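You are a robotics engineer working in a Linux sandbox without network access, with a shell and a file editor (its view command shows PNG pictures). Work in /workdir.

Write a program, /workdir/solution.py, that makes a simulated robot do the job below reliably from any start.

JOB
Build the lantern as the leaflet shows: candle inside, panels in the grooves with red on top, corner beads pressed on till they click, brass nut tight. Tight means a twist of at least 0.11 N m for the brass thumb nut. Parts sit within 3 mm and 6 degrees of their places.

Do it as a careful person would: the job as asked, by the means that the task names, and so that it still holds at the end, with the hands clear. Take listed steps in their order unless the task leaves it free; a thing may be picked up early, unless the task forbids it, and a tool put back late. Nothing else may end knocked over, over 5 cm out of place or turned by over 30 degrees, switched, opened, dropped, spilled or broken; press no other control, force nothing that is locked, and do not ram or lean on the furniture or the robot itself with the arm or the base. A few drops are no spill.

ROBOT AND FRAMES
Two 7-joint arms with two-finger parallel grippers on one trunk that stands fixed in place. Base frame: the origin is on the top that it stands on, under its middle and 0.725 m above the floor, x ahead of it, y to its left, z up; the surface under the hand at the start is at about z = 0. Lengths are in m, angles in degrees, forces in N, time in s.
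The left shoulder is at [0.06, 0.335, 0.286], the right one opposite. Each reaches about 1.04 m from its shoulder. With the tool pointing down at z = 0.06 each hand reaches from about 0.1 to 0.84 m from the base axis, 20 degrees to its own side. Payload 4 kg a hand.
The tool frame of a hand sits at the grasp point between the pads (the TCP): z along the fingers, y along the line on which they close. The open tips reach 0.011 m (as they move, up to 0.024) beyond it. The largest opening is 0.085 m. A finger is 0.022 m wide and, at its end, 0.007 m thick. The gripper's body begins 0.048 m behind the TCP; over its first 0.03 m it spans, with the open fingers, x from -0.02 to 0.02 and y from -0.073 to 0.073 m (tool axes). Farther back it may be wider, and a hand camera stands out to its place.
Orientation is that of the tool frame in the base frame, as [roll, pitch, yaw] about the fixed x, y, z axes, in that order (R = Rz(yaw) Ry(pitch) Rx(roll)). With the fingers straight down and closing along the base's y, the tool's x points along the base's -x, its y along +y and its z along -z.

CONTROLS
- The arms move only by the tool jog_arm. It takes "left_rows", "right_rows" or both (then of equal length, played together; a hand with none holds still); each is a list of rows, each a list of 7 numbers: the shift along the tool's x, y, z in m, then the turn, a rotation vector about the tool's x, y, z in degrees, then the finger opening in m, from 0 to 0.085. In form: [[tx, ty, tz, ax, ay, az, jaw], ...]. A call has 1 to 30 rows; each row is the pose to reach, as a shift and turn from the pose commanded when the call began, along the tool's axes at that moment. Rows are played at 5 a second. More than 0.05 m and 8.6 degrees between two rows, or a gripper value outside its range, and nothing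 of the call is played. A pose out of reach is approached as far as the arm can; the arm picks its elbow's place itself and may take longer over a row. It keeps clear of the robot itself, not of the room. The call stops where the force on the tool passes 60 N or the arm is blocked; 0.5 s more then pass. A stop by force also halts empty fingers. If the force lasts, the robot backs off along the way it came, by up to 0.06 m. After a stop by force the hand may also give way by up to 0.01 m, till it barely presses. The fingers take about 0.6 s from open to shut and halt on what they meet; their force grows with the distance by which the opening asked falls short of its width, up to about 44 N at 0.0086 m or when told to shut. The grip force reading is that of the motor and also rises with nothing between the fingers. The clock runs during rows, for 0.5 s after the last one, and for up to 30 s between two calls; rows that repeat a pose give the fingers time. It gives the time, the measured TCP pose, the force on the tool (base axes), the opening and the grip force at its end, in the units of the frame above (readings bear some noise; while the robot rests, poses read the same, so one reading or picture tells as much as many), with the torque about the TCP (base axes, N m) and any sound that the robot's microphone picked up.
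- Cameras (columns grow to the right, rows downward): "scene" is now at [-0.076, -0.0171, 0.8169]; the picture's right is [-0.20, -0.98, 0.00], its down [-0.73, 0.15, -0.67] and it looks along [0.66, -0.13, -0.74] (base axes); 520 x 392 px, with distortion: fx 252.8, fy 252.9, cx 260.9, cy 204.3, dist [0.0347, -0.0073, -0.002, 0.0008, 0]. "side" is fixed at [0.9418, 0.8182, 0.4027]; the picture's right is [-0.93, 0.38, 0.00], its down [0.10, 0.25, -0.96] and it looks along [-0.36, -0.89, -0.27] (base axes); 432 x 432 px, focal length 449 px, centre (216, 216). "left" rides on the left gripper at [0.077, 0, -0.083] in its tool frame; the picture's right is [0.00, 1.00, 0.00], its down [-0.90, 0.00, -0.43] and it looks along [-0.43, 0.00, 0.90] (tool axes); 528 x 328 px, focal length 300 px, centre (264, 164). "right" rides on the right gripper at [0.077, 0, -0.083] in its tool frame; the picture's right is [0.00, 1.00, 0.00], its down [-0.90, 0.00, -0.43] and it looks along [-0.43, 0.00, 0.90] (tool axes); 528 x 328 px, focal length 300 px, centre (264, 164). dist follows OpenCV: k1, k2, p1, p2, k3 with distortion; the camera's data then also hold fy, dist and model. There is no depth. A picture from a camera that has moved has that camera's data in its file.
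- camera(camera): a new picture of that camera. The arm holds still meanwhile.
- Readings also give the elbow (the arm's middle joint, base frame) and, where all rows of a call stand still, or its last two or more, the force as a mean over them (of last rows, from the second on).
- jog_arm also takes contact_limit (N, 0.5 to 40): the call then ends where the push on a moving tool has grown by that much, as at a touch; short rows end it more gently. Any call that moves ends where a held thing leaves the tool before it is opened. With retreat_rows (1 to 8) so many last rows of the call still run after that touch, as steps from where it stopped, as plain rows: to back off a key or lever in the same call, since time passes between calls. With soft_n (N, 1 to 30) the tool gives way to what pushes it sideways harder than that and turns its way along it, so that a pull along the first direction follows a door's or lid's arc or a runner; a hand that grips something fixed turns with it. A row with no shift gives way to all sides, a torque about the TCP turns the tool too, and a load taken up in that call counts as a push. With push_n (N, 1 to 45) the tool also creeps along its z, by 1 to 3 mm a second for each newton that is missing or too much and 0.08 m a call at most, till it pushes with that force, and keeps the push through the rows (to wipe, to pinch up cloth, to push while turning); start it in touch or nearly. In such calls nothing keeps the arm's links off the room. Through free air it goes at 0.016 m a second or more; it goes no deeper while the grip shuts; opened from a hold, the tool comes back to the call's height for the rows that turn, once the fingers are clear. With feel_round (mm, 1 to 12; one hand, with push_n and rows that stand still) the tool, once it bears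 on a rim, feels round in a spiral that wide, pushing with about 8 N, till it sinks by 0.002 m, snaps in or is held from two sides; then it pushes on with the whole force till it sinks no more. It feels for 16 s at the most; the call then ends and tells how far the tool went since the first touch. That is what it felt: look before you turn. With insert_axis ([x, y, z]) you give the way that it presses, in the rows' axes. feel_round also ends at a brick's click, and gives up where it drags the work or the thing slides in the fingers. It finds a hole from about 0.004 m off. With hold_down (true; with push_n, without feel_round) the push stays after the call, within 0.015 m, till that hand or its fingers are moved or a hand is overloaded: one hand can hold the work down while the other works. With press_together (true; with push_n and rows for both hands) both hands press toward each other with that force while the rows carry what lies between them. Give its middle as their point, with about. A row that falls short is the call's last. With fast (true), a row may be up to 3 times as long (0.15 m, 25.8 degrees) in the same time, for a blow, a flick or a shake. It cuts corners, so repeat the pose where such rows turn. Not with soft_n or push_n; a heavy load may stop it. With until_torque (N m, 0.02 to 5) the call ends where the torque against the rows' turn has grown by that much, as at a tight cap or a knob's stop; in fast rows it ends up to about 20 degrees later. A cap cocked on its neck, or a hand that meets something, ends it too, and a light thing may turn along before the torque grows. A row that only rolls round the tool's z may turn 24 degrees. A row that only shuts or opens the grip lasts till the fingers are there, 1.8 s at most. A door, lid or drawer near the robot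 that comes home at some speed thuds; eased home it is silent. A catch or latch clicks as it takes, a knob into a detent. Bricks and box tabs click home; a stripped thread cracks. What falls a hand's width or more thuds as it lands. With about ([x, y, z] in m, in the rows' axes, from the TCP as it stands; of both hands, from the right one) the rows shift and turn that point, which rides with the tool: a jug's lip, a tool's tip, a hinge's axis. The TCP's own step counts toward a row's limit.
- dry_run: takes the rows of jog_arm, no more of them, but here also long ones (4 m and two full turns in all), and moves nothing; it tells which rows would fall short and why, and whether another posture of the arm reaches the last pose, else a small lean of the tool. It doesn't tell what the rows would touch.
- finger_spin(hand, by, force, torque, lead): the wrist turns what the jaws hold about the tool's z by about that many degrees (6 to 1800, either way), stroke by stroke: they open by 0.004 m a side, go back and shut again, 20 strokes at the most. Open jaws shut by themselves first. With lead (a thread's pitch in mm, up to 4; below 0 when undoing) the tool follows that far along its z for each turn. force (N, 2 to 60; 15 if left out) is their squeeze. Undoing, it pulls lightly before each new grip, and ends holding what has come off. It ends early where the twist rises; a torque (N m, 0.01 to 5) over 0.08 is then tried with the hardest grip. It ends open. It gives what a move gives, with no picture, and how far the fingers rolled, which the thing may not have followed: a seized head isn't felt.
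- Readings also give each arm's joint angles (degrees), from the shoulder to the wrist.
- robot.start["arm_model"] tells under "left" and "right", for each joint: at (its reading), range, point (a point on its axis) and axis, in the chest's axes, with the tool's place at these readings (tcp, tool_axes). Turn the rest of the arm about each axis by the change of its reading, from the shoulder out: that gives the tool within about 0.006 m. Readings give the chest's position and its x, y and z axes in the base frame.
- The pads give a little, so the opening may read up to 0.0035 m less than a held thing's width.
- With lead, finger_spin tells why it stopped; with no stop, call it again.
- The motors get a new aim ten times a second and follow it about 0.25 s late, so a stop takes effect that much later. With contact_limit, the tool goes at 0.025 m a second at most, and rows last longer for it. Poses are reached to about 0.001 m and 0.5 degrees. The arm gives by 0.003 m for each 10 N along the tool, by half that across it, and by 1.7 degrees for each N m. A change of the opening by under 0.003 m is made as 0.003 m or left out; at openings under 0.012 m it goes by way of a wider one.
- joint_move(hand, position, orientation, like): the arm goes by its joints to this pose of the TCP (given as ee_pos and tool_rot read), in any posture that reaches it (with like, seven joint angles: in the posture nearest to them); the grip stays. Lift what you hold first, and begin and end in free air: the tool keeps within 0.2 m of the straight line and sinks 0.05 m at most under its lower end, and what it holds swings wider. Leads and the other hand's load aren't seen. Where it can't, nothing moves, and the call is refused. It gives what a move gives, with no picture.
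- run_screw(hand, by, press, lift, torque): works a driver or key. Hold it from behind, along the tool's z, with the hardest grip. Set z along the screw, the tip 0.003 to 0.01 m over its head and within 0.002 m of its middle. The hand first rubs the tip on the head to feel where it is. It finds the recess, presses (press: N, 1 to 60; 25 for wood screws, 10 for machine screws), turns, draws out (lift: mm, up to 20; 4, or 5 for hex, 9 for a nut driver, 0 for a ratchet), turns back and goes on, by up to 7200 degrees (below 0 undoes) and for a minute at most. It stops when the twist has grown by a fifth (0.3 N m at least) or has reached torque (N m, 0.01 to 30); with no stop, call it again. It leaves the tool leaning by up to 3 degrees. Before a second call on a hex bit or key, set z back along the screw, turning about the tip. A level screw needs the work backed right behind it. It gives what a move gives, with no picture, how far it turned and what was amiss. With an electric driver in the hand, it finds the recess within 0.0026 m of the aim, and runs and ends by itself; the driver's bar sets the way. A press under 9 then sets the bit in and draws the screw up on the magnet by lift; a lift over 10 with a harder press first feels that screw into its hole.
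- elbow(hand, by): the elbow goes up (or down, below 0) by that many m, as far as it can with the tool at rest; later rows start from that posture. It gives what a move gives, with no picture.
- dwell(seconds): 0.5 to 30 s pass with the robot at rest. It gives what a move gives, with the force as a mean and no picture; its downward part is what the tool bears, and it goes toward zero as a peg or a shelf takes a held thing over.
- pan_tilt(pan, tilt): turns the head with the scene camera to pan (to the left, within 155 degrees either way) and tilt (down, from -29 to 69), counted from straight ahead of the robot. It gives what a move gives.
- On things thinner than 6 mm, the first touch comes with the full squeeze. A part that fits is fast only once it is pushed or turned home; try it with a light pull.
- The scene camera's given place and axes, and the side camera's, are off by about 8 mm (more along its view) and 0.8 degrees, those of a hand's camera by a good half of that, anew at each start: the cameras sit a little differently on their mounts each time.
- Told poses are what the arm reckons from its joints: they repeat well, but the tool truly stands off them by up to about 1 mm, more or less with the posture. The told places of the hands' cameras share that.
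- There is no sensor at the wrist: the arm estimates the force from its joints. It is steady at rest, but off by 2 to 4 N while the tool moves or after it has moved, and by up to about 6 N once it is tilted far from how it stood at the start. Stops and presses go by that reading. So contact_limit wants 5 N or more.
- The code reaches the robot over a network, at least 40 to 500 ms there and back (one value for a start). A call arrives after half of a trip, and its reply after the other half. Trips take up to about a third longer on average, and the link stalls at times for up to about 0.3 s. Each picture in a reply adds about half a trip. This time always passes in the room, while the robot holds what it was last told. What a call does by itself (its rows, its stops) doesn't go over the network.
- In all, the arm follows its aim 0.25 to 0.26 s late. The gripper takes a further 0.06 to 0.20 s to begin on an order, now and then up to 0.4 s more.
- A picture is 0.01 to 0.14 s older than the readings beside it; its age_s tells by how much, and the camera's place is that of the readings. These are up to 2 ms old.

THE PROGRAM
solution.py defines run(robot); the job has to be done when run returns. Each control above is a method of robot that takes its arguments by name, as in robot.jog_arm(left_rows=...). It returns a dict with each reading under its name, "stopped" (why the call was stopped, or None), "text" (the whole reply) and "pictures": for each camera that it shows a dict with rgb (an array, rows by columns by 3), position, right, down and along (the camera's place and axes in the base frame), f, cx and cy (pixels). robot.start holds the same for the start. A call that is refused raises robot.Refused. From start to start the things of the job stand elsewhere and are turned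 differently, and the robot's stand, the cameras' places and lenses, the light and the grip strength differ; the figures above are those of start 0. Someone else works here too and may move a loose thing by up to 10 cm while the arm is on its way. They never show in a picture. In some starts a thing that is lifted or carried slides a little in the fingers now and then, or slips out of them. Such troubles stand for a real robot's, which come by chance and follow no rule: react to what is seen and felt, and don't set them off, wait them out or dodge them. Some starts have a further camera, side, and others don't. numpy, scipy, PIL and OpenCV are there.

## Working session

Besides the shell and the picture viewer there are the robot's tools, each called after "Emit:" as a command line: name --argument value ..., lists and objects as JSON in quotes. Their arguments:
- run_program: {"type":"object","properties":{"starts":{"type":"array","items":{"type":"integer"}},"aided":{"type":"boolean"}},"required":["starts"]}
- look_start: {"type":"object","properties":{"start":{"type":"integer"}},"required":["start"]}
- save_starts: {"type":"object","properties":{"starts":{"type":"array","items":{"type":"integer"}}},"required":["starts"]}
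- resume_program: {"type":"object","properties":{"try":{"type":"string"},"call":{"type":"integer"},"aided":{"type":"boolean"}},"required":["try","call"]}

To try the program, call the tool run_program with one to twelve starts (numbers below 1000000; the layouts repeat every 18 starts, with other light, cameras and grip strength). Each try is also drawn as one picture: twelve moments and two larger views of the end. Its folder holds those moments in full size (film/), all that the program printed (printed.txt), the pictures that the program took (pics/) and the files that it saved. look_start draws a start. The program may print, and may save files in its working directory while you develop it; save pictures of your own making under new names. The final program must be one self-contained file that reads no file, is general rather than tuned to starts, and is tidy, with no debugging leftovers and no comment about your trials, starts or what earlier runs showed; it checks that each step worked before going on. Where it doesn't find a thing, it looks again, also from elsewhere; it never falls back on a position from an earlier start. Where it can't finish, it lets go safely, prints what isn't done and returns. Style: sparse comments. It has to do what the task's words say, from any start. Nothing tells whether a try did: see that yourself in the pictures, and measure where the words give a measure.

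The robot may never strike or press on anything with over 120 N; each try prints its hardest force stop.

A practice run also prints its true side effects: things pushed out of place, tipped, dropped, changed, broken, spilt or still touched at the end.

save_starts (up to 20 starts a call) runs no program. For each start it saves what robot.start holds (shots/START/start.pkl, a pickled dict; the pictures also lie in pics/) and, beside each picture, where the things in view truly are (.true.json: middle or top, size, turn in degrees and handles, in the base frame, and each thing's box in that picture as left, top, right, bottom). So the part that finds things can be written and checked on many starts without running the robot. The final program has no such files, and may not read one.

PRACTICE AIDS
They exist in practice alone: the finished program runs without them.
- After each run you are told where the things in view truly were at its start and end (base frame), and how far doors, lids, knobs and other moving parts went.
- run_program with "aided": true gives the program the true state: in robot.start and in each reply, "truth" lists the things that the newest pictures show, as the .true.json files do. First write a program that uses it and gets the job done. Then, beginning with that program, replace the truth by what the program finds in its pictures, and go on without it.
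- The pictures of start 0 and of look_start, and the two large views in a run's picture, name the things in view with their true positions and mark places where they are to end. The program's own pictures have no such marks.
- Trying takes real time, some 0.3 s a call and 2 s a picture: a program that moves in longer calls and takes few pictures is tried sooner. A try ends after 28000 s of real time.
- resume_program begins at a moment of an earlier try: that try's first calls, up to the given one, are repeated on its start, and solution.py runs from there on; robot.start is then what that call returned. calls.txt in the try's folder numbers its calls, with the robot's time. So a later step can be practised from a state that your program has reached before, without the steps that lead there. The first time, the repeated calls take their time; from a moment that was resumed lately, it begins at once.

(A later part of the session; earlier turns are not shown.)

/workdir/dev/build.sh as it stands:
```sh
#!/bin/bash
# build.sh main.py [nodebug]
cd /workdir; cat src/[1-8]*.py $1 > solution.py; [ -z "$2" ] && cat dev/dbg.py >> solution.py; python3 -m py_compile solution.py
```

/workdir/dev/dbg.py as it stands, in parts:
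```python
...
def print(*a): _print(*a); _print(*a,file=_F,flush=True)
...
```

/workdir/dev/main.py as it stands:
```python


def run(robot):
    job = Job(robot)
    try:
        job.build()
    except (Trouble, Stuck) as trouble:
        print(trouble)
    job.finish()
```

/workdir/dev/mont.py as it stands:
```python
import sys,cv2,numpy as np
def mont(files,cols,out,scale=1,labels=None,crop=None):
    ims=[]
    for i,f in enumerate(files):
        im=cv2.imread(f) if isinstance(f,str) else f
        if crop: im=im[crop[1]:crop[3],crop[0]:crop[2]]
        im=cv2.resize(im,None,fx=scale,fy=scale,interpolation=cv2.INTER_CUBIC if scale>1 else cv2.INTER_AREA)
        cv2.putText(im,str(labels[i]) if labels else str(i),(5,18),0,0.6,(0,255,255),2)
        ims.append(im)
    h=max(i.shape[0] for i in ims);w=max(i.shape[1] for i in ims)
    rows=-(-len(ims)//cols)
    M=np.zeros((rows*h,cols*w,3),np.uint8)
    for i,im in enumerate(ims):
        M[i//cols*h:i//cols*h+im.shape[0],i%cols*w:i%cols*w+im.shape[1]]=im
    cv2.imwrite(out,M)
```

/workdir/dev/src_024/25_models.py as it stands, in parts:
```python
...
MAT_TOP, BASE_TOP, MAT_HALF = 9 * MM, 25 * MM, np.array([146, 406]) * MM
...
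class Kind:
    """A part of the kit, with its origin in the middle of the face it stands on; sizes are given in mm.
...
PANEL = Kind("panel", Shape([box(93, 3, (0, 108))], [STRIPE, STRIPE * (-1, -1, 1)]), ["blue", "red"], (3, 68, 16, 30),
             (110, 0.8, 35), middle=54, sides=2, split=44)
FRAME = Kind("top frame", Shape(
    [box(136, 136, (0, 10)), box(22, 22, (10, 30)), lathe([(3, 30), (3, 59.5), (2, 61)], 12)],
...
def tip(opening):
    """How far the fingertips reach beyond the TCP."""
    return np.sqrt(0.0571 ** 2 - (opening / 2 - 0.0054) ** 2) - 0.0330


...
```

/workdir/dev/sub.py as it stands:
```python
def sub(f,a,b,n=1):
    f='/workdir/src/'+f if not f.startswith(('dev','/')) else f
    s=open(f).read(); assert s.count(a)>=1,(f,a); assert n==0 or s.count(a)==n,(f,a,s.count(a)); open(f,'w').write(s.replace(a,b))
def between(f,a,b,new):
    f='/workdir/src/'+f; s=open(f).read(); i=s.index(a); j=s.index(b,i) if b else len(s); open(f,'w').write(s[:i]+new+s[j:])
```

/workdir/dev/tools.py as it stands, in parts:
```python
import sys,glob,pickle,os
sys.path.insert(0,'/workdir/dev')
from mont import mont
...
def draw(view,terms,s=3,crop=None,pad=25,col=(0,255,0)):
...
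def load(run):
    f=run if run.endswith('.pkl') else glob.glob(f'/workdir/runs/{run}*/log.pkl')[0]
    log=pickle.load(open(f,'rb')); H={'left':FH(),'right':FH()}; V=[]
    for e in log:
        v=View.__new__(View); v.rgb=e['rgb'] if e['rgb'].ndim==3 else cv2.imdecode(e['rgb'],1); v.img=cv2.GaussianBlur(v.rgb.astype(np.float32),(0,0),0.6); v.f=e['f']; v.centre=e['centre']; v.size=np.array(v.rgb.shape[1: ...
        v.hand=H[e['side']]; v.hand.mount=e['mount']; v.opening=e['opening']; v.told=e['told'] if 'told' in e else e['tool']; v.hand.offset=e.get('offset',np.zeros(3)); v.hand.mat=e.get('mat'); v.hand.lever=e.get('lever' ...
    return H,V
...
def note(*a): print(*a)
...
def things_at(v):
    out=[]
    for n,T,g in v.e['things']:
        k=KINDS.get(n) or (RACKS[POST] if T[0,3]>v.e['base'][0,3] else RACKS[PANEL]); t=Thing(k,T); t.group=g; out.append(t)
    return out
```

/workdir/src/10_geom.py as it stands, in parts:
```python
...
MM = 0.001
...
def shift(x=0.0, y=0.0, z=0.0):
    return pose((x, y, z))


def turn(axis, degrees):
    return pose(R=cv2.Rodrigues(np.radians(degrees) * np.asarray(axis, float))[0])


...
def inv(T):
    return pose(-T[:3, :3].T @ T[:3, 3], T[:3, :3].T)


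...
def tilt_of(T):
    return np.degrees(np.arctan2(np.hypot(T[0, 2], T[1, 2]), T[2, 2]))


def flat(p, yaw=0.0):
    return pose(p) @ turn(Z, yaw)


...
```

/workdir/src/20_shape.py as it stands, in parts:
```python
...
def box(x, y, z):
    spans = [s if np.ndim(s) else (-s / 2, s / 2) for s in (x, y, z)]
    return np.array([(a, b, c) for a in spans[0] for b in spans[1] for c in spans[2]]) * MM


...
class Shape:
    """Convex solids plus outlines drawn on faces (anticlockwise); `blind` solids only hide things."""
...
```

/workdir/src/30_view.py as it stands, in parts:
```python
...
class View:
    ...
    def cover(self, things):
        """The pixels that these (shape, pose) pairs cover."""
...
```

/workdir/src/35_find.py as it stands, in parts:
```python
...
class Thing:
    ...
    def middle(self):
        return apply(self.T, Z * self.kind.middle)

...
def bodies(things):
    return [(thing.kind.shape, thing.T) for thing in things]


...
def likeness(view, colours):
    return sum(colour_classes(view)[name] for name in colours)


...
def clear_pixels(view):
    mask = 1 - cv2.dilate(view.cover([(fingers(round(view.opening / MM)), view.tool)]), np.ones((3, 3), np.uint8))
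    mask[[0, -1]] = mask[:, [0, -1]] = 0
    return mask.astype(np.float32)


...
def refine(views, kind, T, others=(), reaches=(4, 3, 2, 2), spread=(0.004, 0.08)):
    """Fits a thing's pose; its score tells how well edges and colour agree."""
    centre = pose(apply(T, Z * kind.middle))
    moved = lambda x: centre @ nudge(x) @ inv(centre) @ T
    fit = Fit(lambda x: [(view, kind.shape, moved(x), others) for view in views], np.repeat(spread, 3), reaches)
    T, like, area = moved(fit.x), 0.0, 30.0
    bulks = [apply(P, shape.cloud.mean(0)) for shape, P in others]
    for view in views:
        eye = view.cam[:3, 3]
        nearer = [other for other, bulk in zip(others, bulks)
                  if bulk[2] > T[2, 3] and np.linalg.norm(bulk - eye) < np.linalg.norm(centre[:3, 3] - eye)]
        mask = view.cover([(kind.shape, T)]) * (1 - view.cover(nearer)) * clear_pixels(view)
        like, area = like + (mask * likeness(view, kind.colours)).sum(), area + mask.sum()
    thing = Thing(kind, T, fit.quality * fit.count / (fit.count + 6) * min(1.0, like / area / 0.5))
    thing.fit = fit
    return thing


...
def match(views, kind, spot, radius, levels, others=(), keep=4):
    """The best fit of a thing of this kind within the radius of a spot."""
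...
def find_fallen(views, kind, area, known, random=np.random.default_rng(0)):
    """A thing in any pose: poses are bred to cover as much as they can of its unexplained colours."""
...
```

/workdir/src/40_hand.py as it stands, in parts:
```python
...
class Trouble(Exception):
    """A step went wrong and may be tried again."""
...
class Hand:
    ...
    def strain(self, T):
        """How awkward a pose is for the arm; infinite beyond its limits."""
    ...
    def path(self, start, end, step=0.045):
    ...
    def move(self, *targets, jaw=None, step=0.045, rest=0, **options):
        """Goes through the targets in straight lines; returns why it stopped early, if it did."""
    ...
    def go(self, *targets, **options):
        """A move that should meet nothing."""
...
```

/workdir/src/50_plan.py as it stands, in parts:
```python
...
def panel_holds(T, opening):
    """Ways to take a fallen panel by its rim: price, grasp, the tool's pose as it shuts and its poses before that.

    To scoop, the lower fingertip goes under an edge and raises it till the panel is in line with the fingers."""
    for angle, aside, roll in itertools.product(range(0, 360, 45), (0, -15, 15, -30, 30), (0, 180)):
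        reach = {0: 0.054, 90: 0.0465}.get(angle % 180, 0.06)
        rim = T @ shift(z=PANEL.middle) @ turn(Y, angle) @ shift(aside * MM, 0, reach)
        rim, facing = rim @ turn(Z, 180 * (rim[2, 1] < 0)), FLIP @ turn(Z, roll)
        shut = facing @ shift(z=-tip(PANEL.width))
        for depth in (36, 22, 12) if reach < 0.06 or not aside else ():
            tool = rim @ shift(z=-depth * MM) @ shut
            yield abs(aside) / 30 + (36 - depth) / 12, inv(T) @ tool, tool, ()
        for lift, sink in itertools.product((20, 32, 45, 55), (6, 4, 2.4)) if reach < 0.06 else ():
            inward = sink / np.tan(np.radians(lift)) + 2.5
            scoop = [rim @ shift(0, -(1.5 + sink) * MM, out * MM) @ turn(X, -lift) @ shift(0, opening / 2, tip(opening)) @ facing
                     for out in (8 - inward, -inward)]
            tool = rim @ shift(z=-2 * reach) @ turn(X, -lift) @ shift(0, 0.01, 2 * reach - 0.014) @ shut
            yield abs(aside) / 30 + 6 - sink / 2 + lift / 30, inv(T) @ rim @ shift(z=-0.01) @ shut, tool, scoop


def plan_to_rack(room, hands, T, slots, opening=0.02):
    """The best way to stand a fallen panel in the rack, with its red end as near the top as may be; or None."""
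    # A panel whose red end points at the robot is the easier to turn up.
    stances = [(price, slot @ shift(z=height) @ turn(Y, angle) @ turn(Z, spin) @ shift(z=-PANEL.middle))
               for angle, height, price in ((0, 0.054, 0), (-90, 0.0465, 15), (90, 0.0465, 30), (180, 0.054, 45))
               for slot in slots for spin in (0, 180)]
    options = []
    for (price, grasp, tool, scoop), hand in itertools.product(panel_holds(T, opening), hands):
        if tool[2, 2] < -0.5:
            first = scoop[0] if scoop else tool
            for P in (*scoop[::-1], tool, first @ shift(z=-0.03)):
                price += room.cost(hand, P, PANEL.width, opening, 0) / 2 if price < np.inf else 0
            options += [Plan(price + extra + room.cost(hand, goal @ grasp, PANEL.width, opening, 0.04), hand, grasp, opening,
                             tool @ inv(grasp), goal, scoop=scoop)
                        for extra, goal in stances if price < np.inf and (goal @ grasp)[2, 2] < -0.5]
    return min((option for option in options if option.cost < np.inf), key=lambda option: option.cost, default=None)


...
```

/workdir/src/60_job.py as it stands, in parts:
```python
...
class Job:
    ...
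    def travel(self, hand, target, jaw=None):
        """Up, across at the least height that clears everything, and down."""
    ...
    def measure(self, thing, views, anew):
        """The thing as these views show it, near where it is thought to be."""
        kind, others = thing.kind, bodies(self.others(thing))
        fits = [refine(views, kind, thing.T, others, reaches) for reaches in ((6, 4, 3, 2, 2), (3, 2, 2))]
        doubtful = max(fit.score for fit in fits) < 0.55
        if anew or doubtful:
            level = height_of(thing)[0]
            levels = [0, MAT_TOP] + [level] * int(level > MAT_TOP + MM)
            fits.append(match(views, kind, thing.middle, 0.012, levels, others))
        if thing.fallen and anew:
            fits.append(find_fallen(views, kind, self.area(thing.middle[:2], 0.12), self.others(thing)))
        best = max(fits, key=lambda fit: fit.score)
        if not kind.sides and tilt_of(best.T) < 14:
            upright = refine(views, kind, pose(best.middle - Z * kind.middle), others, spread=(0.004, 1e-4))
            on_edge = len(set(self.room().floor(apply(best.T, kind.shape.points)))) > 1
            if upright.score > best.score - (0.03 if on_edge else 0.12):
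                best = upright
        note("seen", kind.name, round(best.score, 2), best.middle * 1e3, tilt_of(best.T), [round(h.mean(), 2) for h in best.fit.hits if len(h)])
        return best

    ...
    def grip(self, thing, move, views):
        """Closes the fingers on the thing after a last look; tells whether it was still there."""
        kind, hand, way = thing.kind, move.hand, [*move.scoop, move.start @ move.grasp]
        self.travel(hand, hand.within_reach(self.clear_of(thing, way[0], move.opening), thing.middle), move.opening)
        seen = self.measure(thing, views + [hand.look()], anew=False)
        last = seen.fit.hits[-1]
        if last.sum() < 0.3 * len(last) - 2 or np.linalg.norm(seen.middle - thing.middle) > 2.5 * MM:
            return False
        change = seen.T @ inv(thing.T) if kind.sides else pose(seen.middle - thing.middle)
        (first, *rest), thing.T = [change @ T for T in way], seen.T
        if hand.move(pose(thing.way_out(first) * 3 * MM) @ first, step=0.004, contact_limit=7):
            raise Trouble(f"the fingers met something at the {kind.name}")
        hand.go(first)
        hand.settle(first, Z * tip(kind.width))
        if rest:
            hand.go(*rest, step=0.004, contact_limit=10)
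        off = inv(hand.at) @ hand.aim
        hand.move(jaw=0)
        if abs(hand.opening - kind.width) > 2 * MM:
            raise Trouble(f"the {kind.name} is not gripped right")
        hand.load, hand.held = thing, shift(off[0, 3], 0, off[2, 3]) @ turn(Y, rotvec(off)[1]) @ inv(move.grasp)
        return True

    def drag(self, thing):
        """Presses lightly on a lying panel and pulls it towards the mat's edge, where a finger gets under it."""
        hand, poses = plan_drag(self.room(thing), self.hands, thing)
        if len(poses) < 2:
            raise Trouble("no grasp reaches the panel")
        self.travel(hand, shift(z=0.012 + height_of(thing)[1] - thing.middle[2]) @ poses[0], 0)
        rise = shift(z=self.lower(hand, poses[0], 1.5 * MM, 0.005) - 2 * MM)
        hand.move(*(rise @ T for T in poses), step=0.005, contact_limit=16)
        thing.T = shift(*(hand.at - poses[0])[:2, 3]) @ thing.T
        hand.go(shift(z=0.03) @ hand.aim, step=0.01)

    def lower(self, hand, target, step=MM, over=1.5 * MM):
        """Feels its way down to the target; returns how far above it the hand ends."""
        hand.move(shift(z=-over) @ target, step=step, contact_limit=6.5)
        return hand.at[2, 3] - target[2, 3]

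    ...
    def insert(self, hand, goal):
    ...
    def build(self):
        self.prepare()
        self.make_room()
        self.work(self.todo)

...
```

View /workdir/v/a.png

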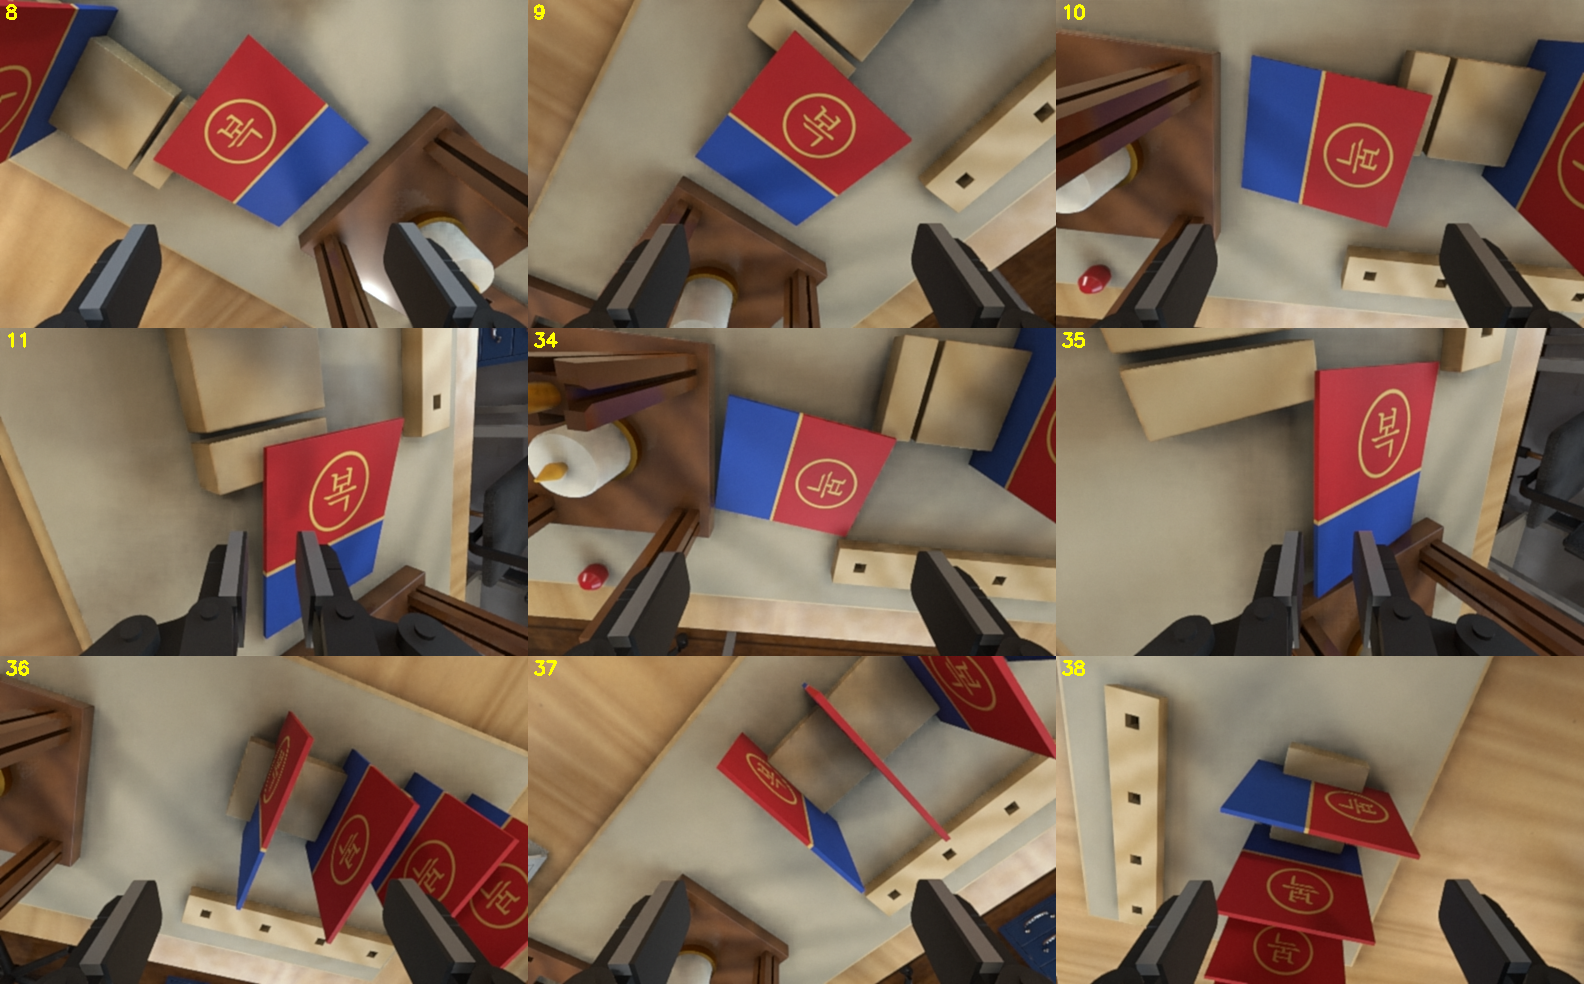

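```bash
cd /workdir; grep -B3 -A0 "left the fingers" runs/0{0,1,2}*/trace.txt | grep -v "^--" | grep "left the fingers\|thud\|left the tool" | cut -c1-210; cat > dev/d1.py <<'EOF'
from tools import *
H,V=load('030_start57'); vs=V[36:39]; th=things_at(vs[-1]); t=[x for x in th if x.kind is PANEL and x.fallen][0]; oth=[x for x in th if x is not t]
print(t.middle*1e3,tilt_of(t.T),t.T)
for r in ((6,4,3,2,2),(3,2,2),(12,8,6,4,3,2,2)):
    f=refine(vs,PANEL,t.T,bodies(oth),r); print(r,f.score,f.middle*1e3,tilt_of(f.T),f.fit.quality)
for i in range(3):
    f=find_fallen(vs,PANEL,np.c_[t.middle[:2]-.12,t.middle[:2]+.12],oth); print(f.score,f.middle*1e3,tilt_of(f.T),f.fit.quality)
f=match(vs,PANEL,t.middle,.012,[0,MAT_TOP],bodies(oth)); print(f.score,f.middle*1e3,tilt_of(f.T),f.fit.quality)
mont([draw(v,[(PANEL.shape,t.T)],1) for v in vs]+[draw(v,[(PANEL.shape,f.T)],1) for v in vs],3,'/workdir/v/a.png',1)
EOF
cd dev; python3 d1.py
```

```text
runs/016_start37/trace.txt:the nut left the fingers; trying again
runs/016_start41/trace.txt-  .452 30 t976.4 r at [555.5,-243.1,60.5] [-179.8,10.9,-22.0] F[-1.0,-0.1,0.4] o0.0 j[129,-77,-172] sw46 ez0.50 ['hardest press of base,trunk or arm so far: 61 N','stops so far: 1','s
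runs/016_start41/trace.txt:the bead left the fingers; trying again
runs/018_start48/trace.txt-  .337 3 t640.8 r at [602.2,-86.9,275.2] [-179.8,0.1,89.6] F[0.0,2.0,0.2] o0.0 j[10,88,60] sw-13 ez0.59 ['stopped in row 3 (right hand): the held thing left the tool'] 
runs/018_start48/trace.txt:the panel left the fingers; trying again
runs/019_start48/trace.txt:the panel left the fingers
runs/021_start54/trace.txt-  .116 14 t235.7 l at [623.3,115.7,315.8] [-179.8,-8.1,-60.6] F[1.9,-1.1,1.8] o0.0 j[-1,84,40] sw6 ez0.62 ['heard: thud','stopped in row 10 (left hand): the held thing left the tool']
runs/021_start54/trace.txt:the post left the fingers; trying again
runs/021_start55/trace.txt:the nut left the fingers; trying again
runs/021_start56/trace.txt-  .256 16 t539.8 r at [494.5,169.2,249.5] [-178.4,-0.1,0.1] F[0.3,-1.3,-0.9] o0.0 j[4,94,-50] sw-8 ez0.53 ['stopped in row 5 (right hand): the held thing left the tool'] 
runs/021_start56/trace.txt:the panel left the fingers; trying again
runs/022_start54/trace.txt-  .69 18 t387.9 l at [559.2,107.6,183.1] [-179.9,16.4,29.7] F[0.9,-2.2,-0.2] o0.0 j[-14,84,-43] sw-2 ez0.58 ['heard: thud','stopped in row 6 (left hand): the held thing left the tool'
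runs/022_start54/trace.txt:the post left the fingers; looking again
runs/024_start83/trace.txt-  .146 11 t249.9 l at [584.3,190.0,219.3] [179.9,0.3,-56.5] F[0.4,0.6,1.4] o0.0 j[7,72,36] sw8 ez0.63 ['heard: thud','stopped in row 7 (left hand): the held thing left the tool'] 
runs/024_start83/trace.txt:the post left the fingers; looking again
runs/024_start88/trace.txt-  .384 11 t642.0 r at [615.5,-113.2,207.8] [179.7,0.1,20.1] F[0.4,-1.2,-0.8] o0.0 j[2,77,-2] sw-3 ez0.59 ['heard: thud','stopped in row 9 (right hand): the held thing left the tool'] 
runs/024_start88/trace.txt:the bead left the fingers; looking again
runs/024_start88/trace.txt-  .542 20 t863.4 r at [447.2,-418.6,201.8] [-174.1,-3.5,28.2] F[0.3,-0.3,-0.6] o0.0 j[-4,58,47] sw-4 ez0.68 ['stopped in row 4 (right hand): the held thing left the tool'] 
runs/024_start88/trace.txt:the roof left the fingers; looking again
runs/028_start69/trace.txt-  .429 10 t845.6 r at [557.0,-140.8,233.9] [-179.9,0.4,-0.2] F[-0.6,0.7,0.4] o0.0 j[18,34,-4,73,2,73,-23] sw-4 ez0.64 ['stopped in row 5 (right hand): the held thing left the tool'] 
runs/028_start69/trace.txt:the top frame left the fingers; looking again
runs/028_start69/trace.txt-  .618 16 t1167.5 r at [496.6,-136.4,278.8] [179.9,-0.2,-0.8] F[0.9,-2.6,-0.8] o0.0 j[31,24,11,81,-4,75,-21] sw5 ez0.67 ['heard: thud','stopped in row 10 (right hand): the held thing 
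runs/028_start69/trace.txt:the roof left the fingers; looking again
[444.57 216.49  61.4 ] 89.83700705853632 [[ 0.    0.01 -1.    0.5 ]
 [-0.    1.    0.01  0.22]
 [ 1.    0.    0.    0.06]
 [ 0.    0.    0.    1.  ]]
(6, 4, 3, 2, 2) 0.5667233285360961 [444.05 215.29  59.76] 89.79310697067552 0.5735927022153214
(3, 2, 2) 0.5592497702188305 [444.18 215.37  59.86] 89.54462256782733 0.5659877192576115
(12, 8, 6, 4, 3, 2, 2) 0.8822974158368839 [443.92 214.93  56.28] 90.1657580459572 0.8934188118348279
0.3121787492216601 [443.71 215.16  79.86] 90.59250388319762 0.3150167378509479
0.31895112626825634 [443.48 216.67  82.79] 90.82990583464749 0.32174485876111697
0.25031993529395447 [440.93 247.1  123.47] 0.35663411363985603 0.25267773688228057
0.6196345781272518 [451.34 214.08  48.78] 0.7286337528371817 0.6263697365851566grep: runs/00*/trace.txt: No such file or directory
```

```bash
cd /workdir/dev; cat > /tmp/e3.py <<'EOF'
import sys; sys.path.insert(0,'/workdir/dev')
from sub import *
between('50_plan.py','    To scoop, the lower fingertip','    for angle, aside, roll','''    To scoop, the lower fingertip goes under an edge; the fingers pinch it and raise the panel till it is in line."""
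''')
between('50_plan.py','        for lift, sink in itertools','def plan_to_rack','''        for lift, sink in itertools.product((20, 32, 45, 55), (8, 5, 3.4, 2.4)) if reach < 0.06 else ():
            sine, inward = np.sin(np.radians(lift)), (sink + 2) / np.tan(np.radians(lift)) + 2.5
            scoop = [rim @ shift(0, -(1.5 + sink) * MM, out * MM) @ turn(X, -lift) @ shift(0, opening / 2, tip(opening)) @ facing
                     for out in (4, -inward)]
            grasp = inv(T) @ rim @ shift(z=-(sink + 1) / sine * MM) @ shut
            tool = shift(z=2 * reach * sine + 0.012) @ scoop[1]
            yield abs(aside) / 30 + 6 - sink / 2 + lift / 30, grasp, tool, scoop


''')
between('60_job.py','''        if rest:
            hand.go(*rest''','''        if abs(hand.opening - kind.width) > 2 * MM:''','''        if rest:
            self.scoop(hand, *rest)
        off = inv(hand.at) @ hand.aim
        hand.move(jaw=0)
''')
sub('60_job.py','''    def drag(self, thing):''','''    def scoop(self, hand, under, raised):
        """Gets the lower fingertip as far under a panel's edge as it can, pinches the edge and raises it."""
        sunk = shift(z=min(self.lower(hand, hand.aim, MM, 3 * MM) + 0.4 * MM, 0))
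        hand.move(sunk @ under, step=2 * MM, contact_limit=7)
        hand.move(jaw=0, rest=1)
        note("scoop", sunk[2, 3] * 1e3, hand.opening * 1e3)
        hand.go(raised, step=0.005)

    def drag(self, thing):''')
sub('60_job.py','''        fits = [refine(views, kind, thing.T, others, reaches) for reaches in ((6, 4, 3, 2, 2), (3, 2, 2))]
''','''        fits = [refine(views, kind, thing.T, others, reaches)
                for reaches in [(6, 4, 3, 2, 2), (3, 2, 2)] + [(14, 10, 7, 5, 3, 2, 2)] * (kind is PANEL)]
''')
sub('35_find.py','''        mask = view.cover([(kind.shape, T)]) * (1 - view.cover(nearer)) * clear_pixels(view)
        like, area = like + (mask * likeness(view, kind.colours)).sum(), area + mask.sum()
''','''        free = (1 - view.cover(nearer)) * clear_pixels(view)
        for shape, colours in FIELDS if kind is PANEL else [(kind.shape, kind.colours)]:
            mask = view.cover([(shape, T)]) * free
            like, area = like + (mask * likeness(view, colours)).sum(), area + mask.sum()
''')
sub('35_find.py','like / area / 0.5))','like / area / (0.7 if kind is PANEL else 0.5)))')
sub('25_models.py','''FRAME = Kind(''','''FIELDS = [(Shape([box(93, 3, (0, 44))]), ["blue"]), (Shape([box(93, 3, (44, 108))]), ["red"])]
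FRAME = Kind(''')
EOF
python3 /tmp/e3.py; python3 d1.py; cat > d2.py <<'EOF'
from tools import *
# colour share of panel fits in logged runs
import re
for run in sys.argv[1:]:
    H,V=load(run); out=[]
    for l in open(glob.glob(f'/workdir/runs/{run}*/trace.txt')[0]):
        m=re.match(r'#\d+ v(\d+) seen panel (\S+) \[(.*?)\] (\S+) \[(.*)\]',l)
        if not m: continue
        k=int(m[1]); n=len(m[5].split(',')); vs=V[k-n+1:k+1]; mid=np.array(m[3].split(),float)*1e-3
        th=things_at(vs[-1]); t=min((x for x in th if x.kind is PANEL),key=lambda x:np.linalg.norm(x.middle-mid)); oth=[x for x in th if x is not t]
        f=refine(vs,PANEL,t.T,bodies(oth),(6,4,3,2,2)); out.append(f"{m[2]}>{f.score:.2f}")
    print(run,*out)
EOF
python3 d2.py 028_start67 028_start69 028_start71 028_start78 024_start84 024_start83 024_start86 024_start88 024_start79
```

```text
[444.57 216.49  61.4 ] 89.83700705853632 [[ 0.    0.01 -1.    0.5 ]
 [-0.    1.    0.01  0.22]
 [ 1.    0.    0.    0.06]
 [ 0.    0.    0.    1.  ]]
(6, 4, 3, 2, 2) 0.5667233285360961 [444.05 215.29  59.76] 89.79310697067552 0.5735927022153214
(3, 2, 2) 0.5592497702188305 [444.18 215.37  59.86] 89.54462256782733 0.5659877192576115
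(12, 8, 6, 4, 3, 2, 2) 0.8822974158368839 [443.92 214.93  56.28] 90.1657580459572 0.8934188118348279
0.2464148609901632 [443.78 215.22  79.34] 90.18620214980416 0.3134896351793045
0.23225029229353158 [443.48 216.67  82.79] 90.82990583464749 0.32174485876111697
0.14846062212489758 [437.17 236.63 126.94] 0.9066229358029371 0.22426106084246003
0.3640934472772127 [438.12 213.43  49.49] 2.0687403963636686 0.550800870395709
028_start67 0.85>0.84 0.85>0.85 0.86>0.86 0.83>0.83 0.83>0.83 0.87>0.86 0.89>0.89 0.9>0.89 0.85>0.85 0.89>0.85 0.9>0.87 0.79>0.79
028_start69 0.81>0.81 0.82>0.82 0.86>0.86 0.83>0.82 0.83>0.82 0.76>0.76 0.85>0.85 0.85>0.85 0.8>0.80 0.85>0.85 0.85>0.85 0.75>0.74
028_start71 0.92>0.92 0.92>0.92 0.91>0.87 0.92>0.92 0.91>0.91 0.9>0.90 0.9>0.90 0.91>0.91 0.85>0.83 0.9>0.90 0.91>0.91 0.91>0.91
028_start78 0.87>0.87 0.89>0.89 0.9>0.90 0.87>0.85 0.87>0.85 0.85>0.85 0.85>0.85 0.85>0.84 0.77>0.77 0.79>0.79 0.81>0.81 0.82>0.82
024_start84 0.87>0.87 0.89>0.89 0.85>0.85 0.88>0.88 0.89>0.89 0.85>0.85 0.82>0.82 0.82>0.82 0.78>0.77 0.81>0.81 0.81>0.81 0.77>0.77
024_start83 0.82>0.82 0.84>0.84 0.87>0.87 0.83>0.83 0.85>0.85 0.86>0.85 0.89>0.88 0.88>0.88 0.85>0.85 0.88>0.88 0.88>0.88 0.79>0.79
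024_start86 0.87>0.85 0.88>0.87 0.88>0.87 0.88>0.88 0.89>0.89 0.9>0.90 0.9>0.90 0.9>0.90 0.91>0.91 0.89>0.89 0.87>0.87 0.84>0.84
024_start88 0.89>0.89 0.9>0.90 0.91>0.91 0.9>0.90 0.89>0.88 0.9>0.90 0.91>0.91 0.91>0.91 0.9>0.90 0.91>0.91 0.91>0.91 0.84>0.83
024_start79 0.85>0.85 0.87>0.87 0.87>0.86 0.87>0.87 0.89>0.88 0.89>0.88 0.88>0.88 0.89>0.89 0.86>0.84 0.89>0.89 0.89>0.88 0.87>0.83
```

```bash
cd /workdir/dev; cat > lay.py <<'EOF'

LAY=list(@LAY@)
_ins0=Job.insert
def _lay(self,hand,goal):
    if not LAY: return _ins0(self,hand,goal)
    x,y,yaw=LAY.pop(0)   # bottom edge relative to the base, and the way the red end falls
    best=None
    for spin in (0,180):
        P=flat(self.base[:3,3]*(1,1,0)+(x*MM,y*MM,MAT_TOP+3*MM),yaw)@turn(Y,22)@turn(Z,90+spin)
        c=hand.strain(P@inv(hand.held))
        if best is None or c<best[0]: best=c,P
    T=best[1]@inv(hand.held); note('lay',best[0])
    self.travel(hand,shift(z=.02)@T); hand.go(T,step=.005)
    thing,hand.load=hand.load,None; thing.lost_at=hand.at[:3,3]
    hand.move(jaw=.012,rest=1); hand.go(hand.aim@shift(z=-.07),step=.01); hand.move(rest=4)
    note('laid')
    raise Trouble("laid on purpose")
Job.insert=_lay
EOF
cat > mkl.sh <<'EOF'
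#!/bin/bash
# mkl.sh RUN VIEW LAYS [code]
cd /workdir/dev; python3 resume.py $1 $2 "${4:-pass}"; sed "s/@LAY@/$3/" lay.py >> rmain.py; cd ..; dev/build.sh dev/rmain.py
EOF
chmod +x mkl.sh; ./mkl.sh 021_start57 51 "[(60,125,180)]" "job.todo=job.todo[:2]"
```

```text
view 51 is call 229 -> resume at call 228
```

Emit:
resume_program --try "021_start57" --call 229

```text
start 57: the program ran to its end; ended at 1021 s after 226 calls; force stops 0; side effects: none; picture: runs/031_start57/film.png
truly, at the start (base frame, m): battery candle middle [0.573, 0.153, 0.04], turned 142.0 degrees; grooved post middle [0.585, 0.205, 0.083], turned 90.0 degrees; grooved post middle [0.585, 0.265, 0.083], turned 90.0 degrees; grooved post middle [0.585, 0.325, 0.083], turned 90.0 degrees; grooved post middle [0.585, 0.385, 0.083], turned 90.0 degrees; red and blue panel middle [0.445, 0.214, 0.063], turned 180.0 degrees; red and blue panel middle [0.445, 0.27, 0.063], turned 180.0 degrees; red and blue panel middle [0.445, 0.326, 0.063], turned 180.0 degrees; red and blue panel middle [0.445, 0.382, 0.063], turned 180.0 degrees; top frame middle [0.436, -0.146, 0.04], turned 5.0 degrees; lantern roof middle [0.424, -0.334, 0.029], turned -134.0 degrees; red corner bead middle [0.563, -0.085, 0.019], turned -114.0 degrees; red corner bead middle [0.623, -0.017, 0.019], turned -48.0 degrees; red corner bead middle [0.63, -0.307, 0.019], turned 108.0 degrees; red corner bead middle [0.617, -0.392, 0.019], turned -10.0 degrees; brass thumb nut middle [0.52, -0.383, 0.024], turned 71.0 degrees
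truly, at the end (base frame, m): battery candle middle [0.5, 0.015, 0.056], turned 80.0 degrees; grooved post middle [0.552, 0.067, 0.085], turned 180.0 degrees; grooved post middle [0.552, -0.037, 0.085], turned 180.0 degrees; grooved post middle [0.448, -0.037, 0.085], turned 180.0 degrees; grooved post middle [0.448, 0.067, 0.085], turned 90.0 degrees; red and blue panel middle [0.494, 0.139, 0.011], turned -91.0 degrees; red and blue panel middle [0.445, 0.272, 0.063], turned -180.0 degrees; red and blue panel middle [0.445, 0.327, 0.063], turned -180.0 degrees; red and blue panel middle [0.445, 0.383, 0.063], turned -180.0 degrees; top frame middle [0.436, -0.146, 0.04], turned 5.0 degrees; lantern roof middle [0.424, -0.334, 0.029], turned -134.0 degrees; red corner bead middle [0.563, -0.085, 0.019], turned -114.0 degrees; red corner bead middle [0.623, -0.017, 0.019], turned -48.0 degrees; red corner bead middle [0.63, -0.307, 0.019], turned 108.0 degrees; red corner bead middle [0.617, -0.392, 0.019], turned -10.0 degrees; brass thumb nut middle [0.52, -0.383, 0.024], turned 71.0 degrees
laid on purpose; looking again
the panel is not where it was; looking again
the panel is not where it was; looking again
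the panel is not where it was; looking again
the panel is not where it was; looking again
the panel is not where it was; looking again
the panel could not be put in its place
not done: panel
```

```bash
cd /workdir; cut -c1-200 runs/031_start57/trace.txt | grep -v "check" | sed -n 17,100p
```

```text
#16 v4 lay inf
  .17 11 t605.7 l at [511.0,157.5,185.6] [-179.6,-0.2,67.2] F[-1.0,1.8,1.2] o2.7 j[28,30,11,90,-6,61,-83] sw-5 ez0.65  
  .18 9 t608.2 l at [532.7,140.4,102.9] [157.7,-0.2,89.8] F[0.4,1.9,0.0] o2.7 j[43,32,21,114,-4,16,-113] sw-11 ez0.64  
  .19 4 t609.7 l at [532.9,140.5,82.1] [157.7,-0.3,90.2] F[-1.7,3.6,0.2] o2.7 j[42,35,20,114,-5,13,-114] sw-11 ez0.63  
  .20 2 t611.0 l at [532.8,140.0,83.2] [157.7,-0.3,90.2] F[-2.0,3.1,-0.6] o11.9 j[43,35,20,114,-5,13,-114] sw-11 ez0.63  
  .21 7 t613.1 l at [506.2,139.9,147.5] [157.7,-0.3,90.2] F[-0.5,1.5,-1.0] o11.9 j[49,25,25,115,0,22,-118] sw-10 ez0.67  
  .22 5 t614.7 l at [506.2,140.0,147.6] [157.8,-0.3,90.2] F[-0.7,1.4,-1.0] o11.9 j[49,25,25,115,0,22,-118] sw-10 ez0.67  
#22 v4 laid
laid on purpose; looking again
  .23 2 t616.0 l at [506.2,140.0,147.6] [157.8,-0.3,90.2] F[-0.7,1.5,-1.0] o24.1 j[49,25,25,115,0,22,-118] sw-10 ez0.67  
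  .24 4 t617.5 l at [505.3,139.5,197.3] [157.8,-0.3,90.2] F[0.0,2.3,-0.3] o24.1 j[51,20,27,111,2,31,-119] sw-10 ez0.68  
  .25 15 t621.2 l at [515.7,-32.8,314.3] [175.6,-16.4,18.7] F[0.3,3.1,0.0] o85.3 j[52,30,12,68,7,71,-62] sw-6 ez0.65  
  .26 3 t622.5 l at [518.9,-75.7,310.4] [-179.9,-20.0,-0.2] F[0.5,1.6,0.3] o85.3 j[53,32,8,65,11,69,-49] sw-4 ez0.64  
  .28 5 t624.5 l at [398.3,15.0,310.1] [-180.0,-25.5,-0.1] F[-0.3,2.1,0.1] o85.3 j[64,11,9,100,23,57,-66] sw-1 ez0.70  
  .30 5 t626.5 l at [519.1,104.1,310.4] [179.8,-20.3,-0.3] F[0.5,0.8,-0.9] o85.3 j[42,16,13,91,8,56,-33] sw-4 ez0.69  
  .32 3 t628.0 l at [532.2,49.9,310.1] [-179.6,-20.2,-0.3] F[-0.5,3.1,-0.8] o85.3 j[45,22,12,82,8,60,-38] sw-5 ez0.68  
  .34 5 t630.1 l at [411.9,140.0,310.5] [179.9,-25.5,-0.3] F[-0.7,2.5,-0.2] o85.3 j[51,-1,10,112,21,50,-52] sw0 ez0.71  
  .36 5 t632.1 l at [533.0,230.2,311.2] [-179.7,-20.0,-0.1] F[-0.4,2.0,0.1] o85.3 j[32,11,21,97,1,53,-13] sw-5 ez0.70  
#37 v10 base 0.764 699 [-0.7  0.4] -0.146
#37 v10 landed 0.003
#37 v10 fallen panel 0.823 [498.7 139.9  11.4] 91.017
  .38 9 t639.5 l at [504.4,145.4,132.0] [-179.8,-0.2,45.2] F[-0.8,3.3,0.3] o85.3 j[41,36,29,95,-20,54,-50] sw-17 ez0.63  
  .40 9 t642.5 l at [508.7,132.3,146.9] [-179.8,-0.3,-29.0] F[-0.9,3.1,-1.0] o85.3 j[30,33,10,92,-6,55,11] sw-5 ez0.64  
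  .41 2 t643.5 l at [509.6,129.2,150.4] [-179.7,-0.2,-45.1] F[-1.3,2.0,-0.3] o85.3 j[27,33,5,91,-3,55,24] sw-2 ez0.64  
  .43 9 t646.4 l at [504.2,133.9,142.0] [179.9,-0.2,26.0] F[-2.7,1.7,-0.4] o85.3 j[39,34,24,94,-16,55,-36] sw-13 ez0.63  
  .44 9 t648.8 l at [499.3,139.1,133.3] [179.6,-0.1,97.0] F[-0.9,4.4,-0.8] o85.3 j[51,38,43,96,-30,57,-94] sw-26 ez0.61  
  .45 elbow t650.3 l at [499.3,139.1,132.9] [179.6,-0.1,96.9] F[-0.6,2.1,0.6] o85.3 j[41,35,27,96,-19,54,-104] sw-15 ez0.63 ['left hand out of reach,approached as far as the arm can: row 1'] {'hand': 
  .46 2 t651.4 l at [499.0,140.1,113.4] [179.6,0.0,105.0] F[-1.3,1.8,1.1] o85.3 j[42,37,29,97,-21,51,-110] sw-17 ez0.62  
#47 v13 seen panel 0.92 [497.9 139.1  11.1] 90.846 [0.93, 0.93, 0.92]
  .48 14 t659.7 l at [498.4,388.4,330.6] [179.9,0.0,32.1] F[-1.6,1.7,-1.3] o85.3 j[2,18,14,80,-4,82,-20] sw-5 ez0.68  
  .49 4 t661.2 l at [499.6,499.9,330.7] [179.9,-0.1,-0.2] F[-1.5,2.5,-1.0] o85.3 j[-17,22,6,74,-3,84,24] sw-2 ez0.68  
  .50 14 t665.8 r at [498.6,24.9,193.9] [-179.9,0.1,74.0] F[0.9,-1.9,-2.0] o0.0 j[39,40,0,70,0,70,35] sw-1 ez0.61  
  .51 6 t667.6 r at [498.8,138.6,50.2] [179.8,-0.2,90.0] F[-2.1,-0.6,1.2] o0.0 j[46,59,-3,58,2,63,42] sw-4 ez0.50  
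  .52 13 t670.9 r at [498.0,137.5,35.1] [179.9,-0.1,89.9] F[-0.7,-0.6,3.1] o0.0 j[46,60,-3,59,3,61,42] sw-4 ez0.50 ['stopped in row 13 (right hand): touch'] {'contact_limit': 6.5}
  .53 29 t677.4 r at [377.2,134.1,33.7] [-179.8,0.3,89.9] F[2.1,-0.8,0.2] o0.0 j[54,51,-3,80,3,49,32] sw-3 ez0.55  {'contact_limit': 16}
  .54 3 t678.7 r at [377.7,134.5,63.2] [-179.8,0.2,89.9] F[1.4,-0.9,-1.5] o0.0 j[54,49,-3,79,3,53,32] sw-4 ez0.56  
  .55 6 t680.7 r at [377.7,134.1,111.4] [180.0,0.0,134.0] F[-1.7,1.3,-0.5] o84.7 j[47,46,-16,77,13,59,69] sw-13 ez0.58  
  .57 9 t683.5 r at [377.3,133.9,111.2] [-179.9,0.1,60.3] F[0.8,-0.3,0.6] o84.7 j[58,44,4,77,-3,58,7] sw2 ez0.59  
  .58 2 t684.5 r at [376.9,134.0,111.2] [-179.9,0.1,43.9] F[0.6,0.6,1.1] o84.7 j[60,44,8,77,-6,59,-7] sw4 ez0.59  
  .60 9 t687.3 r at [377.2,134.2,111.4] [-179.9,0.1,115.3] F[-0.6,1.2,0.9] o84.7 j[50,45,-10,77,8,59,54] sw-8 ez0.58  
  .61 9 t689.8 r at [377.7,134.4,111.1] [-179.8,-0.1,-173.9] F[-0.5,0.7,-1.3] o84.7 j[41,48,-29,76,24,62,114] sw-23 ez0.57  
  .62 elbow t691.6 r at [377.1,134.0,111.4] [-179.8,-0.1,-173.9] F[0.1,1.0,1.2] o84.7 j[55,45,-1,77,1,59,130] sw-2 ez0.59 ['right hand out of reach,approached as far as the arm can: row 1'] {'hand': '
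  .63 1 t692.5 r at [377.7,134.2,111.4] [-179.8,0.0,-166.1] F[0.2,1.2,-0.8] o84.7 j[54,45,-3,77,3,59,136] sw-4 ez0.58  
#64 v16 seen panel 0.02 [420.3 183.9 184.1] 0.992 [0.23]
the panel is not where it was; looking again
  .65 2 t698.1 r at [377.2,134.2,111.2] [-179.8,0.0,-166.0] F[-0.3,2.0,-0.3] o84.7 j[54,45,-3,77,3,58,136] sw-4 ez0.58  
  .66 4 t699.6 r at [377.2,134.6,161.3] [-179.9,0.0,-165.9] F[-1.3,1.1,-0.4] o84.7 j[54,41,-3,73,2,66,137] sw-3 ez0.60  
  .67 14 t703.1 r at [431.2,57.3,321.8] [180.0,-7.4,121.8] F[-0.1,0.3,-0.5] o85.3 j[48,31,10,63,-13,86,84] sw5 ez0.65  
  .68 10 t705.8 r at [483.8,-20.0,314.9] [-179.9,-14.7,50.4] F[1.6,0.7,-0.8] o84.7 j[52,21,27,83,-16,65,28] sw11 ez0.68  
  .69 7 t707.9 r at [521.0,-74.9,308.9] [180.0,-20.0,0.0] F[-1.0,2.3,0.3] o84.7 j[66,22,44,88,-7,58,-24] sw18 ez0.68  
  .71 5 t709.9 r at [400.8,15.0,309.4] [179.6,-25.0,0.1] F[0.6,-1.3,1.9] o84.7 j[94,18,48,95,7,56,-53] sw16 ez0.68  
  .73 5 t712.6 r at [520.8,105.6,309.4] [-180.0,-19.8,0.0] F[-0.9,0.8,1.1] o84.7 j[68,39,38,59,-11,73,-38] sw26 ez0.61  
  .75 elbow t714.9 r at [520.7,105.7,309.3] [-180.0,-19.7,0.0] F[0.0,0.8,0.8] o84.7 j[56,36,12,58,8,72,-49] sw7 ez0.62 ['right hand out of reach,approached as far as the arm can: row 1'] {'hand': 'rig
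  .76 3 t716.9 r at [521.5,45.2,308.3] [179.9,-19.7,0.0] F[1.4,0.2,0.5] o84.7 j[53,30,12,70,8,66,-46] sw6 ez0.65  
  .78 5 t718.9 r at [401.2,135.2,307.9] [179.9,-24.9,0.0] F[0.3,-0.5,1.2] o84.7 j[73,29,13,73,17,67,-68] sw6 ez0.65  
  .80 5 t721.0 r at [521.0,225.6,307.9] [-174.4,-24.1,-2.2] F[-0.7,0.5,0.2] o84.7 j[61,48,10,38,10,76,-57] sw6 ez0.57  
#81 v22 base 0.706 703 [-0.4  0.4] 0.088
#81 v22 landed 0.003
#81 v22 fallen panel 0.836 [497.7 140.    9.8] 91.423
  .82 14 t731.3 r at [503.3,145.8,127.9] [179.9,0.3,44.2] F[-0.2,1.5,0.7] o84.7 j[45,56,-5,49,4,75,-5] sw-6 ez0.52  
  .84 9 t734.0 r at [508.3,133.0,143.4] [-180.0,0.0,-29.5] F[-0.3,1.7,-1.9] o84.7 j[50,54,10,51,-8,76,-71] sw7 ez0.53  
  .85 2 t735.8 r at [508.9,130.1,147.5] [180.0,0.1,-45.8] F[-0.4,2.3,0.7] o84.7 j[51,54,13,51,-11,76,-86] sw10 ez0.53  
  .87 9 t738.7 r at [503.7,134.6,144.7] [179.8,0.4,25.0] F[-0.4,0.0,1.4] o84.7 j[46,54,-2,51,1,76,-22] sw-3 ez0.53  
  .88 9 t741.1 r at [499.6,139.4,142.8] [-180.0,0.1,96.1] F[1.5,-1.0,-0.9] o84.7 j[41,55,-16,51,14,76,42] sw-15 ez0.53  
  .89 2 t742.4 r at [498.2,140.3,110.4] [180.0,0.0,104.1] F[-0.5,1.0,0.6] o84.7 j[40,57,-18,54,16,72,49] sw-16 ez0.52  
#90 v25 seen panel 0.92 [496.9 139.3  11. ] 91.036 [0.93, 0.93, 0.93]
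  .91 3 t749.0 r at [497.1,139.5,50.5] [-179.7,0.2,90.1] F[0.8,0.1,1.8] o0.0 j[41,60,-14,57,14,65,36] sw-14 ez0.49  
  .92 13 t752.4 r at [497.0,140.0,34.9] [-179.7,0.2,90.1] F[0.2,0.5,3.6] o0.0 j[41,62,-14,57,14,63,36] sw-14 ez0.49 ['stopped in row 13 (right hand): touch'] {'contact_limit': 6.5}
  .93 28 t758.6 r at [376.8,134.4,32.4] [179.7,-0.2,90.1] F[1.9,1.0,1.8] o0.0 j[48,52,-13,81,14,49,24] sw-12 ez0.55  {'contact_limit': 16}
  .94 3 t759.9 r at [377.2,134.0,62.6] [179.7,-0.3,90.0] F[1.8,2.7,0.0] o0.0 j[48,49,-14,80,14,52,24] sw-12 ez0.56  
  .95 6 t762.2 r at [376.8,134.1,110.8] [179.9,0.2,134.2] F[-0.2,0.9,-1.7] o84.7 j[42,48,-26,77,22,61,62] sw-21 ez0.57  
  .97 elbow t763.7 r at [376.7,134.1,110.8] [179.9,0.2,134.2] F[1.5,0.0,-1.5] o84.7 j[45,46,-20,77,17,60,66] sw-15 ez0.58 ['right hand out of reach,approached as far as the arm can: row 1'] {'hand': '
  .98 9 t766.2 r at [376.2,133.7,111.3] [-179.9,-0.2,60.4] F[-0.4,-0.1,-1.0] o85.3 j[54,44,-2,78,1,58,4] sw-3 ez0.59  
  .99 2 t767.3 r at [376.2,134.0,110.8] [-179.8,-0.2,44.3] F[-0.3,1.4,2.0] o84.7 j[57,44,2,78,-2,58,-10] sw0 ez0.59  
  .101 9 t770.3 r at [376.7,134.3,110.6] [179.9,0.1,115.3] F[1.0,0.0,-0.3] o84.7 j[48,46,-15,77,12,59,51] sw-12 ez0.58  
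  .102 9 t772.8 r at [377.2,134.5,110.6] [179.9,0.3,-173.5] F[-1.3,-0.5,0.5] o84.7 j[39,49,-33,77,28,62,111] sw-26 ez0.56  
  .103 elbow t774.3 r at [376.4,134.3,111.4] [179.9,0.3,-173.7] F[0.6,0.0,-1.0] o84.7 j[47,46,-17,77,14,59,120] sw-13 ez0.58 ['right hand out of reach,approached as far as the arm can: row 1'] {'hand'
  .104 1 t775.2 r at [376.3,134.5,110.4] [179.9,0.3,-165.8] F[1.0,1.7,1.2] o84.7 j[46,46,-19,77,16,59,127] sw-15 ez0.58  
#105 v28 seen panel 0.01 [418.7 187.6 177.7] 1.88 [0.25, 0.04]
the panel is not where it was; looking again
  .106 2 t781.0 r at [376.6,134.4,110.6] [179.9,0.3,-165.9] F[1.1,1.8,1.1] o84.7 j[46,46,-19,77,16,59,127] sw-15 ez0.58  
  .107 4 t782.5 r at [376.1,134.1,161.3] [179.9,0.3,-165.9] F[0.9,0.8,-1.4] o84.7 j[46,42,-19,74,14,66,128] sw-14 ez0.60  
  .108 14 t786.0 r at [429.1,56.6,320.6] [-180.0,-7.5,121.9] F[-0.3,2.1,1.3] o84.7 j[38,31,-7,63,-4,84,78] sw-6 ez0.65  
  .109 10 t788.6 r at [482.0,-21.8,313.1] [-179.9,-15.2,50.1] F[-0.8,0.0,-0.7] o84.7 j[39,19,8,84,-8,63,21] sw2 ez0.68  
```

```bash
cd /workdir/dev; ./mkl.sh 021_start57 51 "[(-60,125,180)]" "job.todo=job.todo[:2]; job.todo[1].tries=10"
```

```text
view 51 is call 229 -> resume at call 228
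```

Emit:
resume_program --try "021_start57" --call 229

```text
start 57: the program ran to its end; ended at 786 s after 110 calls; force stops 0; side effects: none; picture: runs/032_start57/film.png
truly, at the start (base frame, m): battery candle middle [0.573, 0.153, 0.04], turned 142.0 degrees; grooved post middle [0.585, 0.205, 0.083], turned 90.0 degrees; grooved post middle [0.585, 0.265, 0.083], turned 90.0 degrees; grooved post middle [0.585, 0.325, 0.083], turned 90.0 degrees; grooved post middle [0.585, 0.385, 0.083], turned 90.0 degrees; red and blue panel middle [0.445, 0.214, 0.063], turned 180.0 degrees; red and blue panel middle [0.445, 0.27, 0.063], turned 180.0 degrees; red and blue panel middle [0.445, 0.326, 0.063], turned 180.0 degrees; red and blue panel middle [0.445, 0.382, 0.063], turned 180.0 degrees; top frame middle [0.436, -0.146, 0.04], turned 5.0 degrees; lantern roof middle [0.424, -0.334, 0.029], turned -134.0 degrees; red corner bead middle [0.563, -0.085, 0.019], turned -114.0 degrees; red corner bead middle [0.623, -0.017, 0.019], turned -48.0 degrees; red corner bead middle [0.63, -0.307, 0.019], turned 108.0 degrees; red corner bead middle [0.617, -0.392, 0.019], turned -10.0 degrees; brass thumb nut middle [0.52, -0.383, 0.024], turned 71.0 degrees
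truly, at the end (base frame, m): battery candle middle [0.5, 0.015, 0.056], turned 80.0 degrees; grooved post middle [0.552, 0.067, 0.085], turned 180.0 degrees; grooved post middle [0.552, -0.037, 0.085], turned 180.0 degrees; grooved post middle [0.448, -0.037, 0.085], turned 180.0 degrees; grooved post middle [0.448, 0.067, 0.085], turned 90.0 degrees; red and blue panel middle [0.5, -0.037, 0.079], turned 180.0 degrees; red and blue panel middle [0.445, 0.269, 0.063], turned 180.0 degrees; red and blue panel middle [0.445, 0.325, 0.063], turned 180.0 degrees; red and blue panel middle [0.445, 0.381, 0.063], turned 180.0 degrees; top frame middle [0.436, -0.146, 0.04], turned 5.0 degrees; lantern roof middle [0.424, -0.334, 0.029], turned -134.0 degrees; red corner bead middle [0.563, -0.085, 0.019], turned -114.0 degrees; red corner bead middle [0.623, -0.017, 0.019], turned -48.0 degrees; red corner bead middle [0.63, -0.307, 0.019], turned 108.0 degrees; red corner bead middle [0.617, -0.392, 0.019], turned -11.0 degrees; brass thumb nut middle [0.52, -0.383, 0.024], turned 71.0 degrees
laid on purpose; looking again
```

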